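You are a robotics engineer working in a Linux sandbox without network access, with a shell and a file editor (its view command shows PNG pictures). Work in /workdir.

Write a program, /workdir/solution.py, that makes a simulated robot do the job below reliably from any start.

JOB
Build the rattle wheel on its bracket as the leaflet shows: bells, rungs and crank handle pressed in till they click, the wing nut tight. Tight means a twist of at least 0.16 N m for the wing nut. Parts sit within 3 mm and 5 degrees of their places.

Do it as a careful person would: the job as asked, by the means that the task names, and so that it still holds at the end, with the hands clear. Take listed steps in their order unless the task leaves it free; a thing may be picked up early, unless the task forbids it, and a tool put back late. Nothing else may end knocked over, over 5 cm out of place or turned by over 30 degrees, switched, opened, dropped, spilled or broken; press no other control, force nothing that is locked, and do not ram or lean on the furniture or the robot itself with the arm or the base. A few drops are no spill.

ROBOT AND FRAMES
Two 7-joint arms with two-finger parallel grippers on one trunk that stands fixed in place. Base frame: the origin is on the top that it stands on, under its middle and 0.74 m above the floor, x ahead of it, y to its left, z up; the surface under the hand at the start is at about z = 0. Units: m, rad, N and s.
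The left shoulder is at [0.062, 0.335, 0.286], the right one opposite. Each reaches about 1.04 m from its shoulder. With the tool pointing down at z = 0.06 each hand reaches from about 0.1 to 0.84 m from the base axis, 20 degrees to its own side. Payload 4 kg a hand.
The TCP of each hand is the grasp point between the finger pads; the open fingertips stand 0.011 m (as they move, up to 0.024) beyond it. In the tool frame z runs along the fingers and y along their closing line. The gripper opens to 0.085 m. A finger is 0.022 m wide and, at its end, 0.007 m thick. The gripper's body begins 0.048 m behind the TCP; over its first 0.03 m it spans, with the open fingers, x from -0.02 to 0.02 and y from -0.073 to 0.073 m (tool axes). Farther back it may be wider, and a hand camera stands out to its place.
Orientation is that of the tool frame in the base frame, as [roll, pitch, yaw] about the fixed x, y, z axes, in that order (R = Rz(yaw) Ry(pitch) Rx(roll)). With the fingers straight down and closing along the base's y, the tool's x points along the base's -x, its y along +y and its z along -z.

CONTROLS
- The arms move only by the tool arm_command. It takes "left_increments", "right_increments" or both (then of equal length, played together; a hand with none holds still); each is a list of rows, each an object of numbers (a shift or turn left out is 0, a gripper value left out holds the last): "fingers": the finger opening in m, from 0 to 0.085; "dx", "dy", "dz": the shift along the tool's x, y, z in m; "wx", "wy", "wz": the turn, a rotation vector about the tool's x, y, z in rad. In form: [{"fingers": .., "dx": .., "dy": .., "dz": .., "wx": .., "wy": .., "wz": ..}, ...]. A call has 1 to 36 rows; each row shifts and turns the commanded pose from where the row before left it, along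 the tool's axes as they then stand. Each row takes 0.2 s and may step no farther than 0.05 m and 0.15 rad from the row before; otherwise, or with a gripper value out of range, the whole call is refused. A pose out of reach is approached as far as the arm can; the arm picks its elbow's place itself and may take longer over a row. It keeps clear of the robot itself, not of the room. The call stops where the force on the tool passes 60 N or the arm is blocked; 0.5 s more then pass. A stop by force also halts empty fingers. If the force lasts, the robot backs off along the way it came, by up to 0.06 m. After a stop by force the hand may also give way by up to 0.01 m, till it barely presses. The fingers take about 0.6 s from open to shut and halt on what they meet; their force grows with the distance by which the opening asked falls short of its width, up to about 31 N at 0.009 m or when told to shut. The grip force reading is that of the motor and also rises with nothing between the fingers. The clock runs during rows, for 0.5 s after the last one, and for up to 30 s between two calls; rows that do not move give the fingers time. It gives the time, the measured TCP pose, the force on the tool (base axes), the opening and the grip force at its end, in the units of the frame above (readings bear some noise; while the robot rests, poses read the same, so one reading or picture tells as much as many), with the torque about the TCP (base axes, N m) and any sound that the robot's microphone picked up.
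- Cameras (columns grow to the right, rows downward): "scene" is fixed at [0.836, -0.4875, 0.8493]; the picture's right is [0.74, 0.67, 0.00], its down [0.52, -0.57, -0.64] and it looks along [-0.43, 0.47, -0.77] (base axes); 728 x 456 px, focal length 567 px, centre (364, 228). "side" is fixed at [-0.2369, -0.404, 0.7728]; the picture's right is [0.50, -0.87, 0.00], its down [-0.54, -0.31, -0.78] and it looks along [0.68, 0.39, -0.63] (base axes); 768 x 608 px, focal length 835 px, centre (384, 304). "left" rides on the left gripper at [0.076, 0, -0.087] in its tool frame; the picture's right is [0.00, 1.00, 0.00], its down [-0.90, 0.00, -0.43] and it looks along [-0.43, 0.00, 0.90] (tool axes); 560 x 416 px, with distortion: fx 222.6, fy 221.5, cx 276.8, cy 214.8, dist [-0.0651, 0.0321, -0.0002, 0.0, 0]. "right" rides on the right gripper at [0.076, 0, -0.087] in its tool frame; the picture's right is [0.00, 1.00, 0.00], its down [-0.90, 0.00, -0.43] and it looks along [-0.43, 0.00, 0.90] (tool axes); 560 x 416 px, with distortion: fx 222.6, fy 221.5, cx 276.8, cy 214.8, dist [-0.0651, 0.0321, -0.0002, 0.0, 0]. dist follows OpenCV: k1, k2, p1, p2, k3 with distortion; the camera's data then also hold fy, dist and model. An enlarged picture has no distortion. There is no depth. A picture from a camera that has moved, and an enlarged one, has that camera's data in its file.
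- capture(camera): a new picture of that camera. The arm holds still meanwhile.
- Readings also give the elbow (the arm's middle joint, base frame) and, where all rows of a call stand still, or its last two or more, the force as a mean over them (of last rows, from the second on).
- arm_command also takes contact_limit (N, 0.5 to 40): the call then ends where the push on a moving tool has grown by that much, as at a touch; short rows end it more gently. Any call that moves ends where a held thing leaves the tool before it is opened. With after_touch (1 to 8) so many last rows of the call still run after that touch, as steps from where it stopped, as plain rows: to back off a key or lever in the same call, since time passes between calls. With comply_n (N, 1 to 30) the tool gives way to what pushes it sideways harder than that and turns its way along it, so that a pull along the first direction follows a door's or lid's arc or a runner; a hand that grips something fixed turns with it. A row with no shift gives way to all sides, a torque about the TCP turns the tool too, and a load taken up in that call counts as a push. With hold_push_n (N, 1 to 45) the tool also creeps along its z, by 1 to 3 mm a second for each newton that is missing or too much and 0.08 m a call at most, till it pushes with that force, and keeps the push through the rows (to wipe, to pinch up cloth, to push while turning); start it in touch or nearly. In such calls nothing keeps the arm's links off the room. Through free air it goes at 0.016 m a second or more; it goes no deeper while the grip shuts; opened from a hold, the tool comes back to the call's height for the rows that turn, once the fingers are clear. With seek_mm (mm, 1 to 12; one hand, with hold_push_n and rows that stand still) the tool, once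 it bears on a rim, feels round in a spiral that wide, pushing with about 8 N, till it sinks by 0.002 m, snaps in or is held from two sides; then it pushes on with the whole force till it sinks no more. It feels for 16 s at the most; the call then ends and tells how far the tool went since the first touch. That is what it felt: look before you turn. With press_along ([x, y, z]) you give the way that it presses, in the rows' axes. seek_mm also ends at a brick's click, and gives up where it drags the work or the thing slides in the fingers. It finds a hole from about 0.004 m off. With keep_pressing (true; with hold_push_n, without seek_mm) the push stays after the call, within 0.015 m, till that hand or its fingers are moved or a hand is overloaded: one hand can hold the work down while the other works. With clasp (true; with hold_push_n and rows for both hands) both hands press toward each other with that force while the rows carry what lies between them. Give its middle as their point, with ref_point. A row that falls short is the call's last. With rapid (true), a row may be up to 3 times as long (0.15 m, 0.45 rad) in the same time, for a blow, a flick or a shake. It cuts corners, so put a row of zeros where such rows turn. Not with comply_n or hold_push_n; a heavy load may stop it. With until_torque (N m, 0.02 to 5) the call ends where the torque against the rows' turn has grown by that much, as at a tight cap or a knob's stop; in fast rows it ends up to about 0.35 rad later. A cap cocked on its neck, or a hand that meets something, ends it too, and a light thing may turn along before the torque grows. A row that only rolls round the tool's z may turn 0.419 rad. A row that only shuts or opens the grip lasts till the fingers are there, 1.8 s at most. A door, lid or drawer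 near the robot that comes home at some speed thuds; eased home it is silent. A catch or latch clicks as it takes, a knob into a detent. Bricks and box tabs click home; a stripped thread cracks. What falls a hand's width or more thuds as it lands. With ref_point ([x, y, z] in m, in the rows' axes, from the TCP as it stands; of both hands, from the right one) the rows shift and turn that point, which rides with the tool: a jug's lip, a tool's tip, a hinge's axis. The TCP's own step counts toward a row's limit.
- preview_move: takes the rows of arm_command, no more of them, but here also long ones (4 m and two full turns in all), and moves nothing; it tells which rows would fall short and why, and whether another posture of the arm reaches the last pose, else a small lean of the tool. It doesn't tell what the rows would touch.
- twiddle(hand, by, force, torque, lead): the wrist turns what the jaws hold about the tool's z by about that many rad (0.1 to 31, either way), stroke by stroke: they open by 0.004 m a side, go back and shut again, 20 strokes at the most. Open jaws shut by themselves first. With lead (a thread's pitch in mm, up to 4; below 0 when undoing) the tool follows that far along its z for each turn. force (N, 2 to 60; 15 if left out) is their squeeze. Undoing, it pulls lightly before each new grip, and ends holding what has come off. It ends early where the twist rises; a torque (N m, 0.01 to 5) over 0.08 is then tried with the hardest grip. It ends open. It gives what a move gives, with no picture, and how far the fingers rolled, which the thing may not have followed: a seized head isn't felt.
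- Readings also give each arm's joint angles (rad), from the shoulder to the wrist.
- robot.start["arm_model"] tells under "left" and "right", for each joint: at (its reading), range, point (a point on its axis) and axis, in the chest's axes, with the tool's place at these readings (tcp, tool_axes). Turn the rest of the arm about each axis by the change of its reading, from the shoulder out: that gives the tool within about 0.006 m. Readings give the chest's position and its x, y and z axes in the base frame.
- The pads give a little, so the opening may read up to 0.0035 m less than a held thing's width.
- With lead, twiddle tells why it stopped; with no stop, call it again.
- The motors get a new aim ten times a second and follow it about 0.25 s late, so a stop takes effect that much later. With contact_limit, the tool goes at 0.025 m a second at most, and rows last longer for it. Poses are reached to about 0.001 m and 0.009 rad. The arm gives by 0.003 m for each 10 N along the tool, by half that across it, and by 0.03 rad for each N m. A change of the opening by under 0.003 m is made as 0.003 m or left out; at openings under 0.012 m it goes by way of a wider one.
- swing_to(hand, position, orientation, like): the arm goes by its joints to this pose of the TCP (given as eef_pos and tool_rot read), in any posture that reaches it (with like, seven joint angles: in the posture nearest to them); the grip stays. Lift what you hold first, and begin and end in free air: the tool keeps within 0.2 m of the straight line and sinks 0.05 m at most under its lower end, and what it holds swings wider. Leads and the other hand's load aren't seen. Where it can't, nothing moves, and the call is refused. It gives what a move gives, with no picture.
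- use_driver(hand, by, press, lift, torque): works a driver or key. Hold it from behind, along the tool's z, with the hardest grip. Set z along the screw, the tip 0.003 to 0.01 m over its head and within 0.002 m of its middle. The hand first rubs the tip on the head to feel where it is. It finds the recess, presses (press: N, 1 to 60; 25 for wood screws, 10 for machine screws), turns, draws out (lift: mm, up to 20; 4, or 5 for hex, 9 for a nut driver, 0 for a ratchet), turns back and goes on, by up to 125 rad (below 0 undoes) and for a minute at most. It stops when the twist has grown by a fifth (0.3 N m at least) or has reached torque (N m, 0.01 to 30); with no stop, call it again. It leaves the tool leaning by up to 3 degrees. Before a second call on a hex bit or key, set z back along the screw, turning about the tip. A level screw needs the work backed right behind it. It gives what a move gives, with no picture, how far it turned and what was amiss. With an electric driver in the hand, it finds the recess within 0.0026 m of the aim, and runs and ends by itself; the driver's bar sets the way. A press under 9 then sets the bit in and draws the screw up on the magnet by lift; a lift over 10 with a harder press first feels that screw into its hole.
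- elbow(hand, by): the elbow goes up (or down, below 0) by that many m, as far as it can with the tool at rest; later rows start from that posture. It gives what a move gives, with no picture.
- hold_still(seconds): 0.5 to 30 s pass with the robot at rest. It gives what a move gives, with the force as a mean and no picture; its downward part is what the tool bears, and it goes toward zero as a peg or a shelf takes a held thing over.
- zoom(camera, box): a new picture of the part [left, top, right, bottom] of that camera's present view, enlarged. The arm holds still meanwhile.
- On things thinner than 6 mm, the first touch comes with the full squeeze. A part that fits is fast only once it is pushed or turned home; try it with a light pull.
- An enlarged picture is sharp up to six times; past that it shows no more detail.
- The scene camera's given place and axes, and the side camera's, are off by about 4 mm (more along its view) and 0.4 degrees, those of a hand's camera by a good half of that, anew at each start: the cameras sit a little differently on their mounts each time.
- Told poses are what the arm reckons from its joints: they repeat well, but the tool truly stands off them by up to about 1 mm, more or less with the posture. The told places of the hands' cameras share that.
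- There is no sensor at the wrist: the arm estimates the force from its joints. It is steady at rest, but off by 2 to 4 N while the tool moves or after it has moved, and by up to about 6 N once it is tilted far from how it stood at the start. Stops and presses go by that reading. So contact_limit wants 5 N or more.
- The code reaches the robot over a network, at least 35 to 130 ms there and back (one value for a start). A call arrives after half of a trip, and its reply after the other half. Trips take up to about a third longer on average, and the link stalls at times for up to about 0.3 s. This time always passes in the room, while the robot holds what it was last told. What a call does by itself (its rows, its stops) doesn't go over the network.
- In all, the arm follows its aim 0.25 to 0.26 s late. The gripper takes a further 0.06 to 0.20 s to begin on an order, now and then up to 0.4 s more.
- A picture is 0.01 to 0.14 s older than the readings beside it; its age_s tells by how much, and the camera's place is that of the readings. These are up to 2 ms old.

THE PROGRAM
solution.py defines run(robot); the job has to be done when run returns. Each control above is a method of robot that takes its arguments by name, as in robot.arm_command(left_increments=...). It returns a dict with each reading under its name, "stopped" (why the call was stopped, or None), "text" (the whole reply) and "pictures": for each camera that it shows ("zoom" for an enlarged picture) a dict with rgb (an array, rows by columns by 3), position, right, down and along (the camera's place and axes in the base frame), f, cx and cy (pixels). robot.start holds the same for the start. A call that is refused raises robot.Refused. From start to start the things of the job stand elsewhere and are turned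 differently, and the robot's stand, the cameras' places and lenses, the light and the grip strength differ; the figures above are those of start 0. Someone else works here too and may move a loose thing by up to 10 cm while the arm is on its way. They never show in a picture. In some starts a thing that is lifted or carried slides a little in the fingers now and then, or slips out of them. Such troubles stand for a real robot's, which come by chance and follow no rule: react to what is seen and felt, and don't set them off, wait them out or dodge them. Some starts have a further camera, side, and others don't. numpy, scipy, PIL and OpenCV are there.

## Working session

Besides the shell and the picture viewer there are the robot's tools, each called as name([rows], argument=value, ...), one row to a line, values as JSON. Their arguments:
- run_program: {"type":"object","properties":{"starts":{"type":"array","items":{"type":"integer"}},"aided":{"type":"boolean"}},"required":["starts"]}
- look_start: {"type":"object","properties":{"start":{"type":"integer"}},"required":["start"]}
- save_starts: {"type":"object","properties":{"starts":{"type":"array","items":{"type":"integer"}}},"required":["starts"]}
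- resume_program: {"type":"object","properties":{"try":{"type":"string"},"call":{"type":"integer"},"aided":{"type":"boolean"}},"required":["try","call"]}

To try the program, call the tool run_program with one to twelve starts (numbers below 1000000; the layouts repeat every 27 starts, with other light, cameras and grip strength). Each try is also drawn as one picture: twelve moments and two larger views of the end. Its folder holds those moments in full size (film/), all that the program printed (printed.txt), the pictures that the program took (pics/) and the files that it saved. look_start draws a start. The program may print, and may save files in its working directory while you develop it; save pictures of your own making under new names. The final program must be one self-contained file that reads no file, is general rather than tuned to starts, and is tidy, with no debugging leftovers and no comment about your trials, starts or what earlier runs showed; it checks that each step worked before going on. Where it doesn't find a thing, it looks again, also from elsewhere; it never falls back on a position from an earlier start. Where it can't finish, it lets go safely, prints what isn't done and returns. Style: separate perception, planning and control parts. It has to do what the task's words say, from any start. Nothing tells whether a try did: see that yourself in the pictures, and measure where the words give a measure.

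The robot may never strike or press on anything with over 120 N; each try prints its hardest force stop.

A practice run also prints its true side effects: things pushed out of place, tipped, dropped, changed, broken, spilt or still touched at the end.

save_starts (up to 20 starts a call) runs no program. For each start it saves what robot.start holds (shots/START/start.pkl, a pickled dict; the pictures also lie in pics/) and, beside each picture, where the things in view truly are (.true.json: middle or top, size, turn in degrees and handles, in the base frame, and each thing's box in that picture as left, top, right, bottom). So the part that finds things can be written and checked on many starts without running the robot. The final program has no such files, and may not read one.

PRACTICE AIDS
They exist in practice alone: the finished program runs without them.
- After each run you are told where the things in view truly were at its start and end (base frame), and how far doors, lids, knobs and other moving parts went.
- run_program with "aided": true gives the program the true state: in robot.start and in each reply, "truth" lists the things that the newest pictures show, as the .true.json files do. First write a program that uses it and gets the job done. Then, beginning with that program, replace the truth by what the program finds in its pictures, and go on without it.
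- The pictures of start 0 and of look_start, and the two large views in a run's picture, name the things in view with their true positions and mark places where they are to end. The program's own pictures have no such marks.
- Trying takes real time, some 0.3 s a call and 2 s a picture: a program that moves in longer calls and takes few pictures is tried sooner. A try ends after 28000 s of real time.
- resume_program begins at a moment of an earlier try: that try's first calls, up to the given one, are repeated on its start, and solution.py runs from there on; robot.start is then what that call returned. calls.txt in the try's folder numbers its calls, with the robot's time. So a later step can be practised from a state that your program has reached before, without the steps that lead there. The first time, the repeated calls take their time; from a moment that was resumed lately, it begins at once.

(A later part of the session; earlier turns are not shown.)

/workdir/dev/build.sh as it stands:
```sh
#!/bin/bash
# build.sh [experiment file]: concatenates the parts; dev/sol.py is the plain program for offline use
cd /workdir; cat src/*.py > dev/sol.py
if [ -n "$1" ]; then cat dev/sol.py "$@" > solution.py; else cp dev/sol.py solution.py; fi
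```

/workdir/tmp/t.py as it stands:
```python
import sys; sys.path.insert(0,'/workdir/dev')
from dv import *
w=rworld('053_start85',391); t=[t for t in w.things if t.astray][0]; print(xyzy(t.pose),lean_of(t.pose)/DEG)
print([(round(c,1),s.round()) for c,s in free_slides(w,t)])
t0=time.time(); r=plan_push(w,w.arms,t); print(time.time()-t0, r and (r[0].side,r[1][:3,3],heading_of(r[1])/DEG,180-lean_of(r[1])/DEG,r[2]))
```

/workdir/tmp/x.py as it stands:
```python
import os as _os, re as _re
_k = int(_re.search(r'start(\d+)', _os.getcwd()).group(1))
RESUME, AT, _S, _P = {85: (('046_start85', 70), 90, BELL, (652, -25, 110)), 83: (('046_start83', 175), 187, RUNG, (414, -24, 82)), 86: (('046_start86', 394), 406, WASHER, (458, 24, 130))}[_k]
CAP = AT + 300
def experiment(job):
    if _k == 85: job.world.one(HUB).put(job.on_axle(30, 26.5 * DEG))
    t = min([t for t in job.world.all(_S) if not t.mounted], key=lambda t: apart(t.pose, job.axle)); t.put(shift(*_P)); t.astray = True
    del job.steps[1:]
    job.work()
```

```bash
cd /workdir; sed -i 's/t=\[t for t in w.things if t.astray\]\[0\]/t=min(w.all(BELL),key=lambda t:t.pose[2,3])/' tmp/t.py; python tmp/t.py; W=150 dev/lg 053_start85 380 | tail -12
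```

```text
[655.23 -19.74   6.25 -64.92] 77.22306210607023
[(np.float64(9.4), array([-23.,  -5.,   0.])), (np.float64(11.4), array([-5., 23.,  0.])), (np.float64(11.6), array([-10.,  47.,   0.])), (np.float64(9.2), array([-15.,  70.,   0.])), (np.float64(6.1), array([-20.,  94.,   0.])), (np.float64(5.2), array([-26., 117.,   0.])), (np.float64(11.0), array([  0., -24.,   0.])), (np.float64(9.2), array([  0., -48.,   0.])), (np.float64(9.0), array([  0., -72.,   0.])), (np.float64(7.7), array([  0., -96.,   0.])), (np.float64(6.7), array([   0., -120.,    0.])), (np.float64(11.8), array([-0., 24.,  0.])), (np.float64(12.0), array([-0., 48.,  0.])), (np.float64(11.0), array([-0., 72.,  0.])), (np.float64(8.9), array([-0., 96.,  0.])), (np.float64(8.0), array([ -0., 120.,   0.])), (np.float64(9.6), array([-24.,  -0.,   0.])), (np.float64(11.8), array([ 0., 24.,  0.])), (np.float64(12.0), array([ 0., 48.,  0.])), (np.float64(11.0), array([ 0., 72.,  0.])), (np.float64(8.9), array([ 0., 96.,  0.])), (np.float64(8.0), array([  0., 120.,   0.])), (np.float64(11.4), array([-6., 23.,  0.])), (np.float64(11.3), array([-12.,  46.,   0.])), (np.float64(8.8), array([-19.,  70.,   0.])), (np.float64(5.5), array([-25.,  93.,   0.])), (np.float64(4.4), array([-31., 116.,   0.])), (np.float64(11.4), array([-12.,  21.,   0.])), (np.float64(9.9), array([-24.,  42.,   0.])), (np.float64(7.0), array([-36.,  62.,   0.])), (np.float64(7.1), array([-48.,  83.,   0.])), (np.float64(7.6), array([-60., 104.,   0.])), (np.float64(11.0), array([-17.,  17.,   0.])), (np.float64(8.5), array([-34.,  34.,   0.])), (np.float64(7.7), array([-51.,  51.,   0.])), (np.float64(10.4), array([-21.,  12.,   0.])), (np.float64(8.1), array([-42.,  24.,   0.])), (np.float64(9.9), array([-23.,   6.,   0.])), (np.float64(9.6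), array([-24.,   0.,   0.])), (np.float64(9.4), array([-23.,  -6.,   0.])), (np.float64(9.4), array([-21., -12.,   0.])), (np.float64(9.6), array([-17., -17.,   0.])), (np.float64(10.1), array([-34., -34.,   0.])), (np.float64(10.0), array([-12., -21.,   0.])), (np.float64(8.3), array([-24., -42.,   0.])), (np.float64(10.5), array([ -6., -23.,   0.])), (np.float64(7.3), array([-12., -46.,   0.])), (np.float64(8.7), array([-19., -70.,   0.])), (np.float64(11.0), array([ -0., -24.,   0.])), (np.float64(9.2), array([ -0., -48.,   0.])), (np.float64(9.0), array([ -0., -72.,   0.])), (np.float64(7.7), array([ -0., -96.,   0.])), (np.float64(6.8), array([  -0., -120.,    0.]))]
29.51810932159424 None
      truth brass bell [528. -38.  34.] yaw 103.0 tilt 0
    plan_transfer -> None 0.8s
    plan_transfer -> None 0.8s
  #387 1351s r (647.9 -83.5 236.2 h105 t12.1) n13  F[1.0, 0.0, 2.2] Tz0.07 g85.3 q7 1.44  
    locate holder pic[143] (535.3 -61.4 -1.0 y-167.4 l0.0) sup 0.79 n362 d[-0.9 -0.2  0.   0.   0.   0.3]
    locate cover disc pic[143] (880.4 -92.4 0.0 y2.1 l0.0) sup 0.28 n119 d[-3.6 -0.4  0.   0.   0.  -1.1]
    find cover disc [('0.90', '(916.9 -158.9 0.0 y2.3 l0.0)')] ['0.90', '0.56', '0.54']  1.1s
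    goal = self.fetch(part, lambda: [disc_thing.pose @ socket for socket in sockets], True, ABOVE_RUNGS)
    view = self.arm.look(apply(disc_thing.pose, (0, 0, 15)), 135)
    picture = self.robot.zoom(camera=self.side, box=box)['pictures']['zoom']
    if s.n > _G.get('CAP', 1300): raise SystemError('call cap')
SystemError: call cap
```

```bash
cd /workdir; grep -n "cover disc" runs/053_start85/out.txt | cut -c1-140; dev/build.sh tmp/x.py dev/wrap.py
```

```text
4:    locate cover disc pic[1] (886.1 -93.1 0.0 y3.1 l0.0) sup 0.92 n120 d[ 2.1 -1.4  0.   0.   0.  -0.1]
21:    locate cover disc pic[10] (886.2 -93.6 0.0 y3.1 l0.0) sup 0.93 n120 d[ 2.1 -1.9  0.   0.   0.  -0.1]
33:    locate cover disc pic[12] (885.3 -93.6 0.0 y3.1 l0.0) sup 0.92 n120 d[ 1.3 -1.8  0.   0.   0.  -0.1]
48:    locate cover disc pic[20] (884.9 -93.5 0.0 y2.9 l0.0) sup 0.92 n118 d[ 0.9 -1.7  0.   0.   0.  -0.3]
270:    locate cover disc pic[143] (880.4 -92.4 0.0 y2.1 l0.0) sup 0.28 n119 d[-3.6 -0.4  0.   0.   0.  -1.1]
271:    find cover disc [('0.90', '(916.9 -158.9 0.0 y2.3 l0.0)')] ['0.90', '0.56', '0.54']  1.1s
```

resume_program(try="046_start83", call=187, aided=true)

```text
start 83: the program ran to its end; ended at 842 s after 242 calls; force stops 0; side effects: none; picture: runs/054_start83/film.png
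truly, at the start (base frame, m): axle spacer middle [0.494, -0.121, 0.027], turned -96.0 degrees; hub disc middle [0.26, -0.124, 0.029], turned -57.0 degrees; cover disc middle [0.211, 0.036, 0.013], turned 93.0 degrees; nylon washer middle [0.544, -0.126, 0.029], turned -96.0 degrees; spool rung middle [0.505, -0.022, 0.037], turned -96.0 degrees; spool rung middle [0.51, 0.028, 0.037], turned -96.0 degrees; spool rung middle [0.554, -0.027, 0.037], turned -96.0 degrees; spool rung middle [0.56, 0.023, 0.037], turned -96.0 degrees; spool rung middle [0.604, -0.032, 0.037], turned -96.0 degrees; spool rung middle [0.609, 0.017, 0.037], turned -96.0 degrees; brass bell middle [0.499, -0.071, 0.034], turned -96.0 degrees; brass bell middle [0.549, -0.077, 0.034], turned -96.0 degrees; crank handle middle [0.599, -0.082, 0.035], turned -96.0 degrees; wing nut middle [0.594, -0.132, 0.03], turned 74.0 degrees; rattle wheel leaflet middle [0.462, 0.324, 0.133], turned -3.0 degrees; parts holder middle [0.552, -0.052, 0.016], turned -6.0 degrees
truly, at the end (base frame, m): axle spacer middle [0.4, 0.015, 0.023], turned -84.0 degrees; hub disc middle [0.4, 0.015, 0.059], turned -82.0 degrees; cover disc middle [0.211, 0.036, 0.013], turned 93.0 degrees; nylon washer middle [0.544, -0.126, 0.029], turned -96.0 degrees; spool rung middle [0.365, -0.012, 0.066], turned -81.0 degrees; spool rung middle [0.434, 0.043, 0.066], turned -128.0 degrees; spool rung middle [0.554, -0.027, 0.037], turned -96.0 degrees; spool rung middle [0.406, -0.028, 0.066], turned 149.0 degrees; spool rung middle [0.604, -0.032, 0.037], turned -96.0 degrees; spool rung middle [0.609, 0.018, 0.037], turned -96.0 degrees; brass bell middle [0.384, 0.036, 0.056], turned 150.0 degrees; brass bell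 middle [0.416, -0.005, 0.056], turned -47.0 degrees; crank handle middle [0.599, -0.082, 0.035], turned -96.0 degrees; wing nut middle [0.594, -0.132, 0.03], turned 74.0 degrees; parts holder middle [0.552, -0.052, 0.016], turned -6.0 degrees; rattle wheel leaflet middle [0.462, 0.324, 0.133], turned -3.0 degrees
rung 3 pressed in: the fingers did not close on the rung
rung 3 pressed in: the rung did not click

['== done rung 3 pressed in call 429 left 0 t 842.2 real 867']
```

resume_program(try="046_start86", call=406, aided=true)

```text
start 86: the program ran to its end; ended at 683 s after 42 calls; force stops 0; side effects: none; picture: runs/055_start86/film.png
truly, at the start (base frame, m): axle spacer middle [0.532, -0.207, 0.027], turned -65.0 degrees; hub disc middle [0.321, -0.188, 0.029], turned -6.0 degrees; cover disc middle [0.286, 0.055, 0.013], turned 105.0 degrees; nylon washer middle [0.577, -0.187, 0.029], turned -65.0 degrees; spool rung middle [0.49, -0.116, 0.037], turned -65.0 degrees; spool rung middle [0.469, -0.071, 0.037], turned -65.0 degrees; spool rung middle [0.536, -0.096, 0.037], turned -65.0 degrees; spool rung middle [0.515, -0.05, 0.037], turned -65.0 degrees; spool rung middle [0.581, -0.075, 0.037], turned -65.0 degrees; spool rung middle [0.56, -0.029, 0.037], turned -65.0 degrees; brass bell middle [0.511, -0.162, 0.034], turned -65.0 degrees; brass bell middle [0.556, -0.141, 0.034], turned -65.0 degrees; crank handle middle [0.602, -0.12, 0.035], turned -65.0 degrees; wing nut middle [0.623, -0.166, 0.03], turned 105.0 degrees; parts holder middle [0.546, -0.118, 0.016], turned 25.0 degrees; rattle wheel leaflet middle [0.505, 0.325, 0.133], turned -2.0 degrees
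truly, at the end (base frame, m): axle spacer middle [0.4, 0.015, 0.023], turned -38.0 degrees; hub disc middle [0.4, 0.015, 0.059], turned 178.0 degrees; cover disc middle [0.4, 0.015, 0.101], turned -1.0 degrees; nylon washer middle [0.4, 0.015, 0.117], turned 179.0 degrees; spool rung middle [0.379, 0.054, 0.066], turned 26.0 degrees; spool rung middle [0.423, 0.053, 0.066], turned 116.0 degrees; spool rung middle [0.377, -0.022, 0.066], turned 164.0 degrees; spool rung middle [0.421, -0.024, 0.066], turned 152.0 degrees; spool rung middle [0.444, 0.014, 0.066], turned 119.0 degrees; spool rung middle [0.356, 0.016, 0.066], turned 123.0 degrees; brass bell middle [0.422, 0.028, 0.056], turned 85.0 degrees; brass bell middle [0.377, 0.003, 0.056], turned 73.0 degrees; crank handle middle [0.602, -0.12, 0.035], turned -65.0 degrees; wing nut middle [0.623, -0.166, 0.03], turned 105.0 degrees; parts holder middle [0.546, -0.119, 0.016], turned 25.0 degrees; rattle wheel leaflet middle [0.505, 0.325, 0.133], turned -2.0 degrees

['== done washer on the axle call 448 left 0 t 683.0 real 597']
```

```bash
cd /workdir; wc -l src/*.py; W=150 dev/lg 054_start83 0 | tail -60
```

```text
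   251 src/10_geometry.py
   146 src/20_models.py
   333 src/30_perception.py
   200 src/35_search.py
    97 src/40_world.py
   512 src/50_planning.py
   233 src/60_control.py
   376 src/70_observer.py
   178 src/80_handler.py
   443 src/90_job.py
  2769 total
      truth spool rung [ 395. -102.   15.] yaw -130.0 tilt 108
    leads [[398.0, -103.0, 8.0], [430.0, -381.0, 8.0], [557.0, -203.0, 8.0], [583.0, -241.0, 8.0], [418.0, -4.0, 74.0]] 
  #381 739s r (419.6 -91.0 121.7 h30 t-22.1) n13  F[-0.9, 0.4, -0.7] Tz0.11 g85.1 q7 -0.14  
  #383 741s r (374.4 -144.7 183.6 h60 t15.0) n7  F[-1.4, 0.3, 1.5] Tz0.10 g85.1 q7 0.60  
  #385 744s r (385.8 -81.2 121.6 h120 t-22.2) n10  F[1.5, 0.4, 1.0] Tz0.18 g85.1 q7 0.60  
    find_part rung pic[83, 84, 85] at [ 398. -103.    8.] -> (398.5 -131.9 5.7 y63.7 l71.7) sup 0.83 n330 ev 6.8 8.0s
      truth spool rung [ 395. -102.   15.] yaw -130.0 tilt 108
    plan_transfer -> None 0.8s
    plan_transfer -> None 0.8s
  #387 757s r (455.6 -66.3 237.4 h66 t12.2) n12  F[-0.3, -0.4, -1.7] Tz0.10 g85.1 q7 0.48  
    locate holder pic[86] (551.4 -51.8 0.2 y-6.2 l0.0) sup 0.77 n279 d[-0.3 -0.2  0.   0.   0.  -0. ]
    locate cover disc pic[86] (210.8 37.0 0.0 y2.6 l0.0) sup 0.89 n145 d[ 1.5  3.9  0.   0.   0.  -0.2]
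    fit hub disc pic[87] (399.9 16.0 30.0 y127.3 l0.0) sup 0.89 n820 d[ 0.6 -0.5  0.2  0.   0.  -0.1]
    plan_rescue cost 5.28 right pick (397.2 -120.9 30.0 h-83 t-43.3) place (270.0 147.6 44.7 h-15 t65.0) w12 7.5s
  #390 771s r (400.8 -151.3 62.4 h-83 t-43.3) n27  F[-2.5, 0.5, 0.5] Tz-0.30 g24.3 q7 -0.51  
    locate rung pic[88] (398.7 -133.3 5.2 y63.8 l71.7) sup 0.85 n155 d[-0.5 -0.1 -1.4 -0.1 -0.   0. ]
  #392 772s r (398.9 -139.8 48.1 h-83 t-43.2) n3  F[-2.4, 2.0, 0.4] Tz-0.27 g24.3 q7 -0.47  
  #393 774s r (396.7 -121.6 29.5 h-83 t-43.3) n6 contact=8 F[-1.8, -0.1, 0.1] Tz-0.35 g24.3 q7 -0.41  
  #394 775s r (396.8 -121.9 30.4 h-83 t-43.3) n1  F[-1.4, 0.1, 0.5] Tz-0.32 g12.2 q7 -0.41  
    fit rung pic[89] (398.2 -131.4 5.2 y63.8 l71.7) sup 0.68 n223 d[ 0.4 -0.2  1.2  0.   0.   0. ]
      in hand, expected (398.1 -132.7 5.2 y63.8 l71.7)
      truth spool rung [ 395. -102.   15.] yaw -129.0 tilt 108
  #396 782s r (269.8 148.0 59.2 h-15 t64.9) n28  F[0.7, -0.6, 1.8] Tz0.25 g12.2 q7 -2.55  
  #397 784s r (270.5 147.7 47.0 h-15 t64.8) n5 contact=7 F[0.1, 0.8, 2.5] Tz-0.03 g12.2 q7 -2.56 TOUCH5 
  #398 785s r (270.6 147.8 47.8 h-15 t64.8) n1  F[0.8, 2.1, 1.4] Tz-0.19 g12.2 q7 -2.56  
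  #399 786s r (270.6 147.8 47.8 h-15 t64.8) n1  F[0.8, 2.1, 1.5] Tz-0.20 g24.7 q7 -2.56  
  #400 787s r (244.0 154.6 66.7 h-15 t64.8) n5  F[0.8, 1.1, 1.5] Tz0.04 g24.7 q7 -2.56  
  #401 789s r (244.4 154.9 131.1 h-15 t64.8) n5  F[1.3, 1.3, 1.4] Tz0.06 g24.7 q7 -2.48  
  #402 794s r (454.5 -64.7 238.3 h67 t11.8) n17  F[-1.5, 0.6, 1.2] Tz-0.06 g84.7 q7 0.04  
    locate holder pic[90] (551.7 -51.9 0.2 y-6.1 l0.0) sup 0.78 n279 d[ 0.  -0.2  0.   0.   0.   0.1]
    locate cover disc pic[90] (211.3 36.3 0.0 y2.7 l0.0) sup 0.89 n147 d[ 2.1  3.2  0.   0.   0.  -0.1]
    fit hub disc pic[91] (399.9 15.8 30.0 y127.5 l0.0) sup 0.88 n822 d[ 0.4 -0.4  0.2  0.   0.   0.2]
    fit rung pic[92] (440.5 -1.0 33.9 y127.5 l0.0) sup 0.31 n80 d[ 0.   0.  -0.1  0.   0.   0. ] best of 4, first 0.13
  #406 798s r (330.6 -444.0 431.8 h100 t-0.2) n14  F[-0.4, 1.1, -1.2] Tz0.02 g84.7 q7 1.33  
  #407 804s r swing_to (381.0 -445.0 430.2 h100 t-0.2) n0  F[-0.6, 0.0, -1.6] Tz0.14 g84.7 q7 2.08  
  #408 808s r (265.7 102.0 207.6 h60 t15.0) n18  F[-0.7, 0.7, 0.3] Tz0.09 g84.7 q7 -0.39  
  #410 810s r (302.7 164.0 144.5 h60 t-22.1) n6  F[0.3, -0.5, -1.2] Tz0.07 g84.7 q7 -0.19  
  #412 813s r (268.0 155.4 144.4 h150 t-22.3) n13  F[1.6, -0.3, 0.5] Tz0.09 g84.7 q7 0.81  
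    find_part rung pic[93, 94, 95] at [289. 142.  31.] -> (290.1 142.9 0.9 y12.3 l0.1) sup 0.75 n259 ev 4.9 8.6s
      truth spool rung [290. 142.  32.] yaw 179.0 tilt 0
    plan_transfer cost 0.33 right pick (290.0 142.8 67.3 h97 t0.0) place (405.6 -27.8 102.3 h67 t0.0) w12
  #414 825s r (291.1 142.7 112.6 h98 t0.1) n11  F[0.6, 0.2, -0.2] Tz0.21 g24.3 q7 0.26  
    locate rung pic[96] (290.5 141.8 -1.0 y7.5 l0.0) sup 0.79 n253 d[ 0.4 -1.   0.   0.   0.   0. ]
  #416 826s r (290.2 141.5 92.8 h98 t0.2) n3  F[1.7, -0.1, -1.1] Tz0.09 g24.3 q7 0.25  
  #417 828s r (291.0 141.6 66.9 h97 t0.2) n6 contact=8 F[-1.0, -1.1, -1.2] Tz0.23 g24.3 q7 0.23  
  #418 830s r (291.0 141.6 67.2 h97 t0.2) n1  F[-1.0, -1.1, -0.8] Tz0.23 g12.2 q7 0.23  
    fit rung pic[97] (290.4 141.7 -1.0 y7.5 l0.0) sup 0.70 n263 d[-0.4 -0.1  0.   0.   0.   0. ]
      in hand, expected (290.8 141.9 -1.0 y7.5 l0.0)
      truth spool rung [291. 142.  32.] yaw 179.0 tilt 1
  #420 834s r (405.1 -28.8 120.3 h67 t0.4) n19  F[0.5, 0.8, -0.2] Tz0.25 g12.2 q7 0.20  
    fit rung pic[98] (404.5 -28.2 52.3 y-22.5 l0.2) sup 0.76 n267 d[ 0.   0.1 -1.3  0.   0.   0. ] best of 8, first 0.75
    fit hub disc pic[99] (399.7 15.3 30.2 y127.5 l0.0) sup 0.91 n691 d[ 0.1  0.1  0.4  0.   0.  -0. ]
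  #423 835s r (405.3 -28.5 113.5 h67 t0.3) n2  F[0.2, -0.3, -0.3] Tz0.20 g12.2 q7 0.19  
  #424 837s r (405.6 -28.9 101.9 h67 t0.2) n4 contact=8 F[0.2, -1.1, 4.2] Tz0.11 g12.2 q7 0.18  
  #425 838s r (405.9 -28.7 101.6 h67 t0.4) n2  F[0.3, -2.3, 10.5] Tz0.10 g12.2 q7 0.18  
  #426 838s r (405.8 -28.9 100.5 h67 t0.6) n2  F[0.8, -2.3, 12.8] Tz0.12 g12.2 q7 0.18  ['heard: snap']
  #427 839s r (406.0 -28.7 100.5 h67 t0.3) n1  F[1.0, -3.2, 6.1] Tz0.12 g12.2 q7 0.18  
  #428 841s r (406.0 -28.7 100.4 h67 t0.3) n1  F[1.8, -0.1, -1.0] Tz0.10 g24.3 q7 0.18  
  #429 842s r (405.2 -28.7 126.8 h67 t0.3) n4  F[-0.6, -0.2, -0.9] Tz0.12 g24.3 q7 0.20  
== done rung 3 pressed in call 429 left 0 t 842.2 real 867
```

```bash
cd /workdir; cat src/90_job.py
```

```text
# ======================================================================================
# The job
# ======================================================================================

RUNG_TOP = 98.0
ABOVE_AXLE, ABOVE_RUNGS = AXLE_TOP + 12, RUNG_TOP + 14
FREE_TURNS = 5 * TURN  # how far the nut can be run down briskly before its seat is near
TIGHT = 0.42  # N m, read at rest; leaves room for the reading's error
TRIES = 5


def hop_pattern(spacing):
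    """The offsets of a honeycomb around a spot, the nearest first."""
    offsets = [spacing * np.array([a + b / 2, b * np.sqrt(0.75), 0]) for a in range(-3, 4) for b in range(-3, 4)]
    return sorted(offsets, key=lambda offset: (round(np.linalg.norm(offset), 2), bearing(offset) % np.pi))[:31]


class Job(Handler):
    """The steps of the leaflet. Each checks its result, and can be begun again after a setback."""

    def __init__(self, robot):
        super().__init__(robot)
        self.part = None  # the part that the present step is about
        self.missed_axle = False  # the last try to put a part on the axle came to nothing
        self.run_down = 0.0  # how far the wing nut has been turned on its thread
        self.steps = ([('finding the things', self.survey),
                       ('spacer on the axle', self.mount_spacer), ('hub disc on the axle', self.mount_hub)]
                      + [(f'bell {n} pressed in', self.mount_bell) for n in (1, 2)]
                      + [(f'rung {n} pressed in', self.mount_rung) for n in range(1, 7)]
                      + [('cover disc on the rungs', self.mount_cover), ('wheel turned as shown', self.set_wheel),
                         ('washer on the axle', self.mount_washer), ('wing nut tight', self.mount_nut),
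                         ('crank handle pressed in', self.mount_crank), ('wheel left as shown', self.set_wheel)])

    def work(self):
        while self.steps:
            name, step = self.steps[0]
            for _ in range(TRIES):
                try:
                    step()
                    if self.arm.heard('pop'):
                        self.press_again()
                    break
                except (Setback, self.robot.Refused) as setback:
                    print(f'{name}: {setback}')
                    self.recover(setback)
            else:
                raise Impasse(f'{name}: it failed {TRIES} times')
            self.sounds.clear()
            self.part = None
            self.steps.pop(0)

    def recover(self, setback):
        """Leaves the hand empty and clear of the work."""
        arm = self.arm
        if arm.held and not isinstance(setback, Slipped):
            try:
                arm.nudge((0, 0, 15), (0, 0, 25), step=10)
                return self.put_aside()
            except (Setback, self.robot.Refused):
                pass
        if arm.held:
            part, arm.held = arm.held, None
            part.put(part.pose)
            part.astray = True
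        try:
            arm.set_gap(arm.gap + 6 * (arm.gap > 3))
            arm.run(arm.line(arm.aim @ shift(z=-LOOK_BACK), 10), contact_limit=20)
        except (Setback, self.robot.Refused):
            pass

    def finish(self):
        """Lets go of whatever is held, and takes the hand away."""
        if self.steps:
            self.recover(None)
        self.park(self.arm)

    def choose(self, shape):
        """The part for the present step: the one that was begun with, else the nearest that is left."""
        if self.part is None:
            loose = [thing for thing in self.world.all(shape) if not thing.mounted]
            self.part = min(loose, key=lambda thing: apart(thing.pose, self.axle))
        if self.part.astray:
            self.search(self.part)
        return self.part

    # ---- putting parts on the axle

    def height_on_axle(self):
        return self.arm.held.pose[2, 3] - self.axle[2, 3]

    def lower(self, height):
        """Lowers the held part to a height on the axle, and says whether it touched before."""
        return self.arm.nudge((0, 0, height - self.height_on_axle()), step=5, contact_limit=8)

    def scrub(self):
        """Rubs the held part to and fro over the rim that it bears on, till it sinks; says whether it did."""
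        arm, level = self.arm, self.arm.pose[2, 3]
        arm.nudge((0, 0, -4.5))
        for index in range(12):
            reach = 4 + index // 4 / 2
            stroke = on_circle(reach, (index // 2 * 67.5 + index % 2 * 90) * DEG)[:3, 3]
            arm.nudge(stroke, -2 * stroke, stroke, step=0.6 * reach)
            if arm.pose[2, 3] < level - 2.2:
                return True
        arm.nudge((0, 0, 7))
        return False

    def over_axle(self, goal):
        """Brings the held part's bore over the axle's tip."""
        above = self.on_axle(AXLE_TOP + 7, yaw_of(goal))
        self.carry(above)
        self.check_hold()
        self.align(above)

    def slide_down(self, height):
        """Lowers the held part along the axle to within 4 mm of a height, working it past what it catches on."""
        for _ in range(6):
            if not self.lower(height) or self.height_on_axle() < height + 4:
                return
            self.check_hold()
            if self.height_on_axle() > height + 4 and not self.scrub():
                break
        raise Setback(f'the {self.arm.held.shape.name} stuck on its way down the axle')

    def thread_on(self, shape, release):
        """Puts a part on the axle and lets it go at a height, unless it has fallen into its place."""
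        part = self.choose(shape)
        if np.linalg.norm(part.pose[:3, 3] - self.on_axle(SEATS[shape])[:3, 3]) > 3.5:
            if self.missed_axle:
                self.measure_axle()
            goal = self.fetch(part, lambda: [self.on_axle(max(release, SEATS[shape]))], True, ABOVE_AXLE)
            self.over_axle(goal)
            self.missed_axle = True
            self.slide_down(release)
            self.let_go(part.pose)
        part.put(self.on_axle(SEATS[shape], yaw_of(part.pose)))
        self.confirm_on_axle(part)
        self.missed_axle = False

    def confirm_on_axle(self, part):
        """Checks in a picture that a part lies at its height on the axle."""
        shape, seat = part.shape, self.on_axle(SEATS[part.shape])
        self.stand_off(self.axle, AXLE_TOP, 15)
        if shape in PEGS:
            height = part.pose[2, 3] if self.see_wheel(part) else np.inf
        else:
            view = self.arm.look(apply(seat, (0, 0, shape.height)), 50)
            fix = fit([view], shape, seat, (0.4, 0.4, 3, 0, 0, 0), self.world.screens(part), widths=(14, 8, 4, 3))
            height = fix.pose[2, 3] if fix.support > CLUTTER else np.inf
        if abs(height - seat[2, 3]) > 2.5:
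            part.put(part.pose)
            part.astray = True
            raise Setback(f'the {shape.name} does not lie in its place')
        part.mounted = True

    def mount_spacer(self):
        self.thread_on(SPACER, 64)

    def mount_hub(self):
        self.thread_on(HUB, SEATS[HUB] - 2)

    def mount_washer(self):
        self.thread_on(WASHER, SEATS[WASHER] + 0.5)

    def mount_cover(self):
        """The cover goes over the rungs with its peg in line with the bells."""
        part, hub = self.choose(COVER), self.world.one(HUB)

        def goals():
            return [hub.pose @ upright(0, 0, SEATS[COVER] - SEATS[HUB], yaw) for yaw in (0, np.pi)]

        if lean_of(part.pose) > DEG or apart(part.pose, self.axle) < 10:
            self.rescue(part)
            self.search(part)
        self.overlook()
        plan = plan_transfer(self.world, [self.arm], part, goals(), False, ABOVE_AXLE)
        if plan is None or plan.cost > 3.2:
            freer = plan_transfer(self.world, [self.arm], part, goals()[:1], True, ABOVE_AXLE)
            if freer and (plan is None or freer.cost + 1 < plan.cost):
                self.spin_wheel(hub, yaw_of(freer.goal), np.pi, 15 * DEG)
        self.stand_off(self.axle, AXLE_TOP, 15)
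        self.watch_wheel(hub)
        goal = self.fetch(part, goals, False, ABOVE_AXLE)
        self.over_axle(goal)
        self.slide_down(RUNG_TOP + 5)
        arm, fix = self.arm, self.look_in_hand((1, 1, 3, 0, 0, 0.2))
        if fix.support > SURE:
            part.put(part.pose @ about('z', yaw_of(inverse(part.local) @ fix.pose)), arm)
        for offset in np.array([0, 2.5, -2.5, 5, -5, 7.5, -7.5]) * DEG:
            arm.swivel(self.axle[:3, 3], wrap(yaw_of(goal) + offset - yaw_of(part.pose)))
            self.lower(SEATS[COVER] - 2)
            if self.height_on_axle() < RUNG_TOP - 3:
                break
            arm.nudge((0, 0, 3))
        else:
            raise Setback('the cover disc did not go over the rungs')
        if self.height_on_axle() > SEATS[COVER] + 1.5:
            arm.press(16, 10)
        self.confirm_on_axle(self.let_go(goal, hub))

    # ---- turning the wheel

    def spin_wheel(self, disc_thing, yaw, period, tolerance):
        """Turns the wheel by a disc's boss, or by the crank once that is on, till the disc has the yaw."""
        arm, hub, crank = self.arm, self.world.one(HUB), self.world.one(CRANK)
        handle = crank if crank.mounted else disc_thing
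        grip = Grip(GRIPS[handle.shape].width, handle.shape.height - 13)
        for _ in range(6):
            angle = wrap(yaw - yaw_of(disc_thing.pose), period)
            if abs(angle) < tolerance:
                return
            tool, angle = plan_stroke(self.world, arm, handle, grip, angle)
            if tool is None:
                raise Setback('no way to reach the wheel to turn it')
            self.travel(shift(z=15) @ tool, grip.width + ROOM_TO_CLOSE)
            arm.settle(tool)
            arm.set_gap(0)
            hub.put(arm.swivel(disc_thing.pose[:3, 3], angle) @ hub.pose)
            arm.set_gap(grip.width + ROOM_TO_CLOSE)
            arm.glide(arm.line(shift(z=25) @ arm.aim, 13))
            self.watch_wheel(disc_thing)
        raise Setback('the wheel did not turn as it should')

    def set_wheel(self):
        cover = self.world.one(COVER)
        self.overlook()
        self.stand_off(self.axle, AXLE_TOP + 12, 15)
        self.watch_wheel(cover)
        self.spin_wheel(cover, yaw_of(self.world.one(BRACKET).pose) + CRANK_FROM_EYE, TURN, 2 * DEG)

    # ---- pressing parts in

    def present(self, disc_thing, part, sockets):
        """Turns a free socket toward the arm, if none is handy as the wheel stands."""
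        hub = self.world.one(HUB)

        def cost_after(angle):
            before = hub.pose
            hub.put(before @ about('z', angle))
            goals = [disc_thing.pose @ each for each in sockets]
            plan = plan_transfer(self.world, [self.arm], part, goals, True, ABOVE_RUNGS)
            hub.put(before)
            return plan.cost if plan else np.inf

        as_it_stands = cost_after(0.0)
        if as_it_stands > 3.2:
            near = bearing(self.arm.shoulder - self.axle[:3, 3]) - yaw_of(disc_thing.pose)
            angle = min((wrap(near - bearing(each[:3, 3])) for each in sockets), key=abs)
            if cost_after(angle) + 1 < as_it_stands:
                self.spin_wheel(disc_thing, yaw_of(disc_thing.pose) + angle, TURN, 15 * DEG)

    def hop(self):
        """Taps the held part down around the spot where it bears, till it sinks; says whether it did."""
        arm, last = self.arm, np.zeros(3)
        for offset in hop_pattern(1.7 if arm.held.shape is RUNG else 1.2)[1:]:
            level = arm.pose[2, 3]
            arm.nudge((0, 0, level + 2 - arm.aim[2, 3]), offset - last, (0, 0, 0), (0, 0, -6))
            last = offset
            if arm.pose[2, 3] < level - 2 or arm.heard(*CLICKS):
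                return True
        arm.nudge((0, 0, 7), -last)
        return False

    def set_in(self, part, disc_thing, sockets):
        """Takes a part and sets it in one of a disc's sockets, as far as the grip can push it."""
        depth = SOCKETS[part.shape][2]
        if disc_thing.shape is HUB:
            self.present(disc_thing, part, sockets)
        goal = self.fetch(part, lambda: [disc_thing.pose @ socket for socket in sockets], True, ABOVE_RUNGS)
        arm, socket = self.arm, inverse(disc_thing.pose) @ goal

        def over_socket(height):
            return shift(z=height) @ disc_thing.pose @ socket

        def sunk():
            return arm.heard(*CLICKS) or part.pose[2, 3] < over_socket(depth - 3)[2, 3]

        for _ in range(3):
            self.carry(over_socket(depth + 10))
            self.check_hold()
            self.watch_wheel(disc_thing)
            if apart(part.pose, over_socket(0)) < 4:
                break
        self.align(over_socket(depth + 3))
        self.sounds.clear()
        for may_hop in (True, True, False):
            arm.nudge((0, 0, over_socket(-2)[2, 3] - part.pose[2, 3]), step=4, contact_limit=8)
            if not sunk():
                self.check_hold()
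            if sunk():
                break
            if not (may_hop and self.hop()):
                raise Setback(f'the {part.shape.name} missed its place')
        arm.press(16, 3)
        self.let_go(over_socket(0), disc_thing)
        arm.glide(arm.line(shift(z=part.shape.height - GRIPS[part.shape].floor + 8) @ arm.aim, 10))

    def pressing_stance(self, part):
        """The tool pose to press on a part from. A leaning finger jams it, so the hub is turned first if that helps."""
        def plan():
            return plan_stance(self.world, self.arm, part.pose, Grip(0, part.shape.height), 0, part)

        tool, most = plan(), (15 if part.shape is BELL else 25) * DEG
        if part.carrier.shape is HUB and (tool is None or np.pi - lean_of(tool) > most):
            near = bearing(self.arm.shoulder - self.axle[:3, 3])
            self.spin_wheel(part.carrier, near - bearing(part.local[:3, 3]), TURN, 20 * DEG)
            tool = plan()
        if tool is None:
            raise Setback(f'no way to reach the top of the {part.shape.name}')
        return tool

    def thumb_press(self, part):
        """Presses on a part's top with the shut fingers; says whether it clicked."""
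        arm = self.arm
        for _ in range(3):
            tool = self.pressing_stance(part)
            self.travel(shift(z=10) @ tool, 0)
            before = part.pose
            self.watch_wheel(part.carrier)
            if apart(before, part.pose) < 4:
                break
        arm.settle(shift(*part.pose[:3, 3] - before[:3, 3] + (0, 0, 6)) @ tool)
        arm.nudge((0, 0, -10), step=4, contact_limit=8)
        arm.press(52, 6)
        arm.glide(arm.line(shift(z=12) @ arm.aim, 8))
        return arm.heard(*CLICKS)

    def press_in(self, shape):
        part, disc_thing = self.choose(shape), self.world.one(SOCKETS[shape][0])
        sockets = self.world.free_sockets(shape)
        misses = [np.linalg.norm((disc_thing.pose @ socket - part.pose)[:3, 3]) for socket in sockets]
        if min(misses) < 3.5 and lean_of(part.pose) < DEG:
            part.put(disc_thing.pose @ sockets[np.argmin(misses)], disc_thing)
        else:
            self.set_in(part, disc_thing, sockets)
        if not (self.arm.heard(*CLICKS) or self.thumb_press(part)):
            part.astray = True
            raise Setback(f'the {shape.name} did not click')
        part.mounted = True

    def press_again(self):
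        """Something has popped out of its seat: presses on the parts in reach till one clicks."""
        covered = self.world.one(COVER).mounted
        self.sounds.clear()
        for part in self.world.things:
            if part.mounted and part.shape in ((CRANK,) if covered else (RUNG, BELL)) and self.thumb_press(part):
                return

    def mount_bell(self):
        self.press_in(BELL)

    def mount_rung(self):
        self.press_in(RUNG)

    def mount_crank(self):
        self.press_in(CRANK)

    # ---- the wing nut

    def mount_nut(self):
        part = self.choose(NUT)
        if not part.mounted:
            self.start_nut(part)
        self.tighten_nut(part)

    def start_nut(self, part):
        """Sets the nut on the axle's tip and turns it, till a light pull shows that it has taken the thread."""
        goal = self.fetch(part, lambda: [self.on_axle(THREAD_START)], True, ABOVE_AXLE)
        self.over_axle(goal)
        arm, above = self.arm, self.on_axle(AXLE_TOP + 4, yaw_of(goal))
        for offset in hop_pattern(1.1)[:13]:
            if offset.any():
                self.align(shift(*offset) @ above)
            self.lower(THREAD_START - 4)
            arm.nudge((0, 0, -2.5), (0, 0, 0))
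            arm.swivel(self.axle[:3, 3], FIRST_TURN)
            level = arm.pose[2, 3]
            arm.nudge((0, 0, level + 6 - arm.aim[2, 3]), (0, 0, 0), step=3)
            if arm.pose[2, 3] < level + 2.5:
                arm.nudge((0, 0, -6), step=3)
                arm.held, part.mounted, self.run_down = None, True, 0.0
                part.put(self.on_axle(THREAD_START, yaw_of(part.pose)))
                return arm.set_gap(FORK_OPEN)
        raise Setback('the wing nut did not take the thread')

    def tighten_nut(self, part):
        """Runs the nut down by half turns, with the fingers as a fork on its wings, till the twist rises."""
        arm, planned_for = self.arm, self.axle
        middle = plan_fork(self.world, arm, part, self.on_axle(SEATS[NUT]))
        if middle is None:
            raise Impasse('no way to reach the wing nut to turn it')
        self.travel(shift(z=20) @ middle, FORK_OPEN)
        if not self.watch_nut():
            part.mounted, part.astray = False, True
            raise Setback('the wing nut does not show on the axle')
        middle = shift(*(self.axle - planned_for)[:2, 3]) @ middle
        arm.settle(middle)
        wings = heading_of(middle) - yaw_of(part.pose)
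        for _ in range(20):
            wings = wrap(wings + 35 * DEG, np.pi) - 35 * DEG
            arm.run(arm.line(middle @ about('z', self.rolled(middle)), 5), FORK_OPEN)
            arm.roll(wings - self.rolled(middle), 0.4)
            arm.set_gap(FORK_GAP)
            if self.run_down < FREE_TURNS:
                halted = arm.roll(FORK_SWING - wings, 0.3, until_torque=1.0)
            else:
                halted = arm.roll(FORK_SWING - wings, 0.07, until_torque=0.35)
            tight = halted and self.nip_up()
            self.run_down += max(0.0, self.rolled(middle) - FORK_PLAY - wings)
            wings = max(wings, self.rolled(middle) - FORK_PLAY)
            if tight:
                break
        arm.roll(-10 * DEG, 0.1, until_torque=1.0)
        arm.set_gap(FORK_OPEN)
        arm.glide(arm.line(shift(z=20) @ arm.aim, 10))
        shown = self.watch_nut()
        if not (shown and tight and (self.run_down > FREE_TURNS or part.pose[2, 3] < SEATS[NUT] + 2.6)):
            raise Setback('the wing nut is not tight on its seat')

    def rolled(self, middle):
        return yaw_of(inverse(middle) @ self.arm.aim)

    def nip_up(self):
        """Turns on in small steps till the twist, or the fingers that it forces apart, show that the nut is tight."""
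        arm = self.arm
        for _ in range(8):
            arm.rest()
            if arm.torque[2] > TIGHT or arm.gap > FORK_GAP + 2.5:
                return True
            arm.roll(4 * DEG, 0.1, until_torque=1.0)
        return False


def run(robot):
    job = Job(robot)
    try:
        job.work()
    except Impasse as impasse:
        print(f'Stopped: {impasse}. Not done: {", ".join(name for name, _ in job.steps)}.')
    try:
        job.finish()
    except (Setback, robot.Refused) as setback:
        print(f'The hand could not be taken away: {setback}')
```

```bash
cd /workdir; cat dev/build.sh; wc -l dev/wrap.py; W=150 dev/lg 054_start83 0 | grep -v '^  #' | grep -n -i -E 'setback|did not|==|rung 3' | head -30; ls runs | tail -30; du -sh runs; df -h . | tail -1
```

```text
#!/bin/bash
# build.sh [experiment file]: concatenates the parts; dev/sol.py is the plain program for offline use
cd /workdir; cat src/*.py > dev/sol.py
if [ -n "$1" ]; then cat dev/sol.py "$@" > solution.py; else cp dev/sol.py solution.py; fi
144 dev/wrap.py
48:rung 3 pressed in: the fingers did not close on the rung
83:rung 3 pressed in: the rung did not click
116:== done rung 3 pressed in call 429 left 0 t 842.2 real 867
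034_start55
035_start63
036_start56
037_start61
038_start14
038_start15
038_start16
039_start14
039_start41
040_start14
041_start14
042_start14
043_start14
044_start14
045_start14
046_start68
046_start83
046_start85
046_start86
046_start88
046_start91
047_start68
048_start68
049_start68
050_start85
051_start85
052_start85
053_start85
054_start83
055_start86
4.3G	runs
/dev/vda        252G  5.8G   76G   8% /
```

```bash
cd /workdir; W=150 dev/lg 054_start83 0 | grep -v '^  #' | sed -n 25,90p; dev/build.sh dev/wrap.py
```

```text
      truth spool rung [364. -10.  66.] yaw -84.0 tilt 0
    find_part rung pic[36, 37, 38] at [ 414. -114.    8.] -> (444.4 -115.5 8.1 y70.3 l84.7) sup 0.63 n302 ev 3.2 8.7s
      truth spool rung [458. -87.   6.] yaw -23.0 tilt 90
    find_part rung pic[39, 40, 41] at [457. -86.  11.] -> (446.0 -117.4 5.1 y80.3 l86.7) sup 0.69 n290 ev 4.1 8.8s
      truth spool rung [458. -87.   6.] yaw -23.0 tilt 90
    plan_transfer -> None
    plan_transfer -> None
    locate holder pic[42] (551.9 -51.9 0.2 y-6.1 l0.0) sup 0.77 n279 d[ 0.2 -0.3  0.   0.   0.   0. ]
    locate cover disc pic[42] (211.1 36.7 0.0 y2.7 l0.0) sup 0.90 n145 d[ 1.8  3.5  0.   0.   0.  -0.2]
    fit hub disc pic[43] (400.5 15.4 30.1 y125.4 l0.0) sup 0.88 n824 d[-0.2 -0.6  0.3  0.   0.  -0. ]
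    plan_rescue cost 15.37 right pick (447.0 -114.9 27.8 h-111 t1.7) place (507.0 -247.5 27.7 h15 t5.0) w12 14.7s
    locate rung pic[44] (444.2 -117.1 5.8 y80.2 l86.7) sup 0.52 n158 d[-0.   1.8 -0.4  0.1 -0.  -0. ]
    fit rung pic[45] (444.2 -116.8 5.8 y80.2 l86.7) sup 0.55 n243 d[ 0.  -0.   0.2  0.   0.   0. ]
      in hand, expected (444.1 -117.0 5.8 y80.2 l86.7)
      truth spool rung [456. -86.   6.] yaw -20.0 tilt 90
    locate holder pic[46] (551.7 -51.8 0.2 y-6.1 l0.0) sup 0.77 n279 d[ 0.  -0.2  0.   0.   0.   0.1]
    locate cover disc pic[46] (211.0 36.3 0.0 y2.8 l0.0) sup 0.90 n145 d[ 1.7  3.2  0.   0.   0.  -0.1]
    fit hub disc pic[47] (400.3 15.4 30.0 y125.5 l0.0) sup 0.87 n829 d[-0.1 -0.4  0.2  0.   0.   0.1]
    fit rung pic[48] (440.0 -2.7 33.9 y125.5 l0.0) sup 0.31 n80 d[ 0.3  0.2 -0.1  0.   0.   0. ] best of 4, first 0.12
    find_part rung pic[49, 50, 51] at [ 480. -255.    6.] -> (447.8 -262.9 5.6 y99.6 l89.4) sup 0.74 n330 ev 5.3 8.1s
      truth spool rung [ 479. -255.    6.] yaw 104.0 tilt 90
    plan_rescue cost 5.48 right pick (499.0 -249.8 26.4 h14 t-44.4) place (562.6 115.3 52.1 h-30 t45.0) w12 2.3s
    locate rung pic[52] (444.8 -264.4 5.8 y99.9 l89.4) sup 0.15 n167 d[-0.1 -0.7 -3.3 -0.2  0.   0. ]
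rung 3 pressed in: the fingers did not close on the rung
    locate holder pic[53] (551.8 -51.9 0.2 y-6.0 l0.0) sup 0.76 n279 d[ 0.1 -0.2  0.   0.   0.   0.1]
    locate cover disc pic[53] (211.2 36.2 0.0 y2.7 l0.0) sup 0.88 n145 d[ 1.9  3.1  0.   0.   0.  -0.1]
    fit hub disc pic[54] (400.2 15.3 29.6 y125.5 l0.0) sup 0.88 n826 d[-0.2 -0.3 -0.1  0.   0.  -0. ]
    fit rung pic[55] (439.6 -2.8 33.9 y125.5 l0.0) sup 0.28 n80 d[0.5 0.5 0.3 0.  0.  0. ] best of 4, first 0.10
    find_part rung pic[56, 57, 58] at [ 479. -255.    6.] -> (479.2 -274.6 -1.3 y10.1 l21.4) sup 0.37 n377 ev -1.6 7.7s
      truth spool rung [ 435. -151.    6.] yaw 94.0 tilt 90
    leads [[434.0, -146.0, 8.0], [542.0, -433.0, 8.0], [402.0, -417.0, 8.0], [709.0, -433.0, 8.0], [644.0, -478.0, 8.0]] 
    find_part rung pic[59, 60, 61] at [ 434. -146.    8.] -> (403.2 -153.0 6.0 y-87.3 l90.1) sup 0.82 n313 ev 6.5 7.6s
      truth spool rung [ 435. -151.    6.] yaw 94.0 tilt 90
    plan_transfer -> None
    plan_transfer -> None
    locate holder pic[62] (551.8 -52.1 0.2 y-6.1 l0.0) sup 0.75 n279 d[ 0.1 -0.5  0.   0.   0.   0. ]
    locate cover disc pic[62] (211.3 36.4 0.0 y2.6 l0.0) sup 0.89 n145 d[ 2.   3.3  0.   0.   0.  -0.2]
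    fit hub disc pic[63] (400.6 15.2 29.7 y125.4 l0.0) sup 0.87 n829 d[-0.4 -0.5 -0.   0.   0.  -0.1]
    plan_rescue cost 6.38 right pick (448.8 -149.8 28.2 h4 t-25.1) place (268.4 151.0 44.7 h-15 t65.0) w12 1.6s
    locate rung pic[64] (466.5 -148.6 5.9 y-87.2 l89.9) sup 0.78 n137 d[ 0.   0.   0.6 -0.1  0.   0. ]
    fit rung pic[65] (466.3 -148.5 5.9 y-87.2 l89.9) sup 0.61 n190 d[-0.  -0.3  0.5  0.   0.   0. ]
      in hand, expected (466.8 -148.8 5.9 y-87.2 l89.9)
      truth spool rung [ 435. -151.    6.] yaw 94.0 tilt 90
    locate holder pic[66] (551.8 -51.7 0.2 y-6.1 l0.0) sup 0.75 n279 d[ 0.1 -0.1  0.   0.   0.   0. ]
    locate cover disc pic[66] (211.3 36.6 0.0 y2.7 l0.0) sup 0.89 n145 d[ 2.   3.4  0.   0.   0.  -0.2]
    fit hub disc pic[67] (400.5 15.5 29.7 y125.5 l0.0) sup 0.87 n829 d[-0.1 -0.6 -0.1  0.   0.   0.1]
    fit rung pic[68] (440.0 -2.7 34.1 y125.5 l0.0) sup 0.29 n80 d[ 0.4  0.4  0.4  0.   0.  -0. ] best of 4, first 0.12
    find_part rung pic[69, 70, 71] at [290. 145.  31.] -> (289.6 145.3 -3.1 y2.6 l0.8) sup 0.80 n340 ev 6.5 9.0s
      truth spool rung [289. 145.  32.] yaw 47.0 tilt 0
    plan_transfer cost 0.33 right pick (288.9 145.6 67.3 h98 t0.0) place (404.7 -28.3 102.0 h65 t0.0) w12 0.5s
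    locate rung pic[72] (289.4 142.5 -1.0 y-7.3 l0.0) sup 0.58 n251 d[ 0.9 -3.   0.   0.   0.   0. ]
    fit rung pic[73] (289.7 143.2 -1.0 y-7.3 l0.0) sup 0.61 n268 d[-0.6  0.6  0.   0.   0.   0. ]
      in hand, expected (290.2 142.6 -1.0 y-7.3 l0.0)
      truth spool rung [290. 145.  32.] yaw 47.0 tilt 0
    fit rung pic[74] (405.3 -26.9 49.1 y-39.5 l0.2) sup 0.66 n268 d[-0.   0.   0.5  0.   0.   0. ] best of 8, first 0.58
    fit hub disc pic[75] (400.1 15.2 30.2 y125.4 l0.0) sup 0.90 n692 d[-0.2 -0.2  0.4  0.   0.  -0. ]
      true wheel hub -53
    fit hub disc pic[76] (399.9 15.4 29.9 y127.4 l0.0) sup 0.86 n875 d[ 0.1 -0.1  0.1  0.   0.   2. ]
rung 3 pressed in: the rung did not click
    locate holder pic[77] (551.6 -51.9 0.2 y-6.2 l0.0) sup 0.77 n279 d[-0.1 -0.2  0.   0.   0.  -0. ]
    locate cover disc pic[77] (211.1 36.7 0.0 y2.6 l0.0) sup 0.89 n147 d[ 1.8  3.6  0.   0.   0.  -0.2]
    fit hub disc pic[78] (400.0 15.9 29.9 y127.4 l0.0) sup 0.88 n817 d[ 0.4 -0.5  0.1  0.   0.  -0.1]
    fit rung pic[79] (440.4 -1.1 34.0 y127.4 l0.0) sup 0.27 n80 d[0.1 0.2 0.1 0.  0.  0. ] best of 4, first 0.15
    find_part rung pic[80, 81, 82] at [406. -28.  66.] -> (380.0 -90.8 1.6 y142.6 l19.7) sup 0.43 n238 ev -0.4 9.3s
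      truth spool rung [ 395. -102.   15.] yaw -130.0 tilt 108
    leads [[398.0, -103.0, 8.0], [430.0, -381.0, 8.0], [557.0, -203.0, 8.0], [583.0, -241.0, 8.0], [418.0, -4.0, 74.0]] 
```

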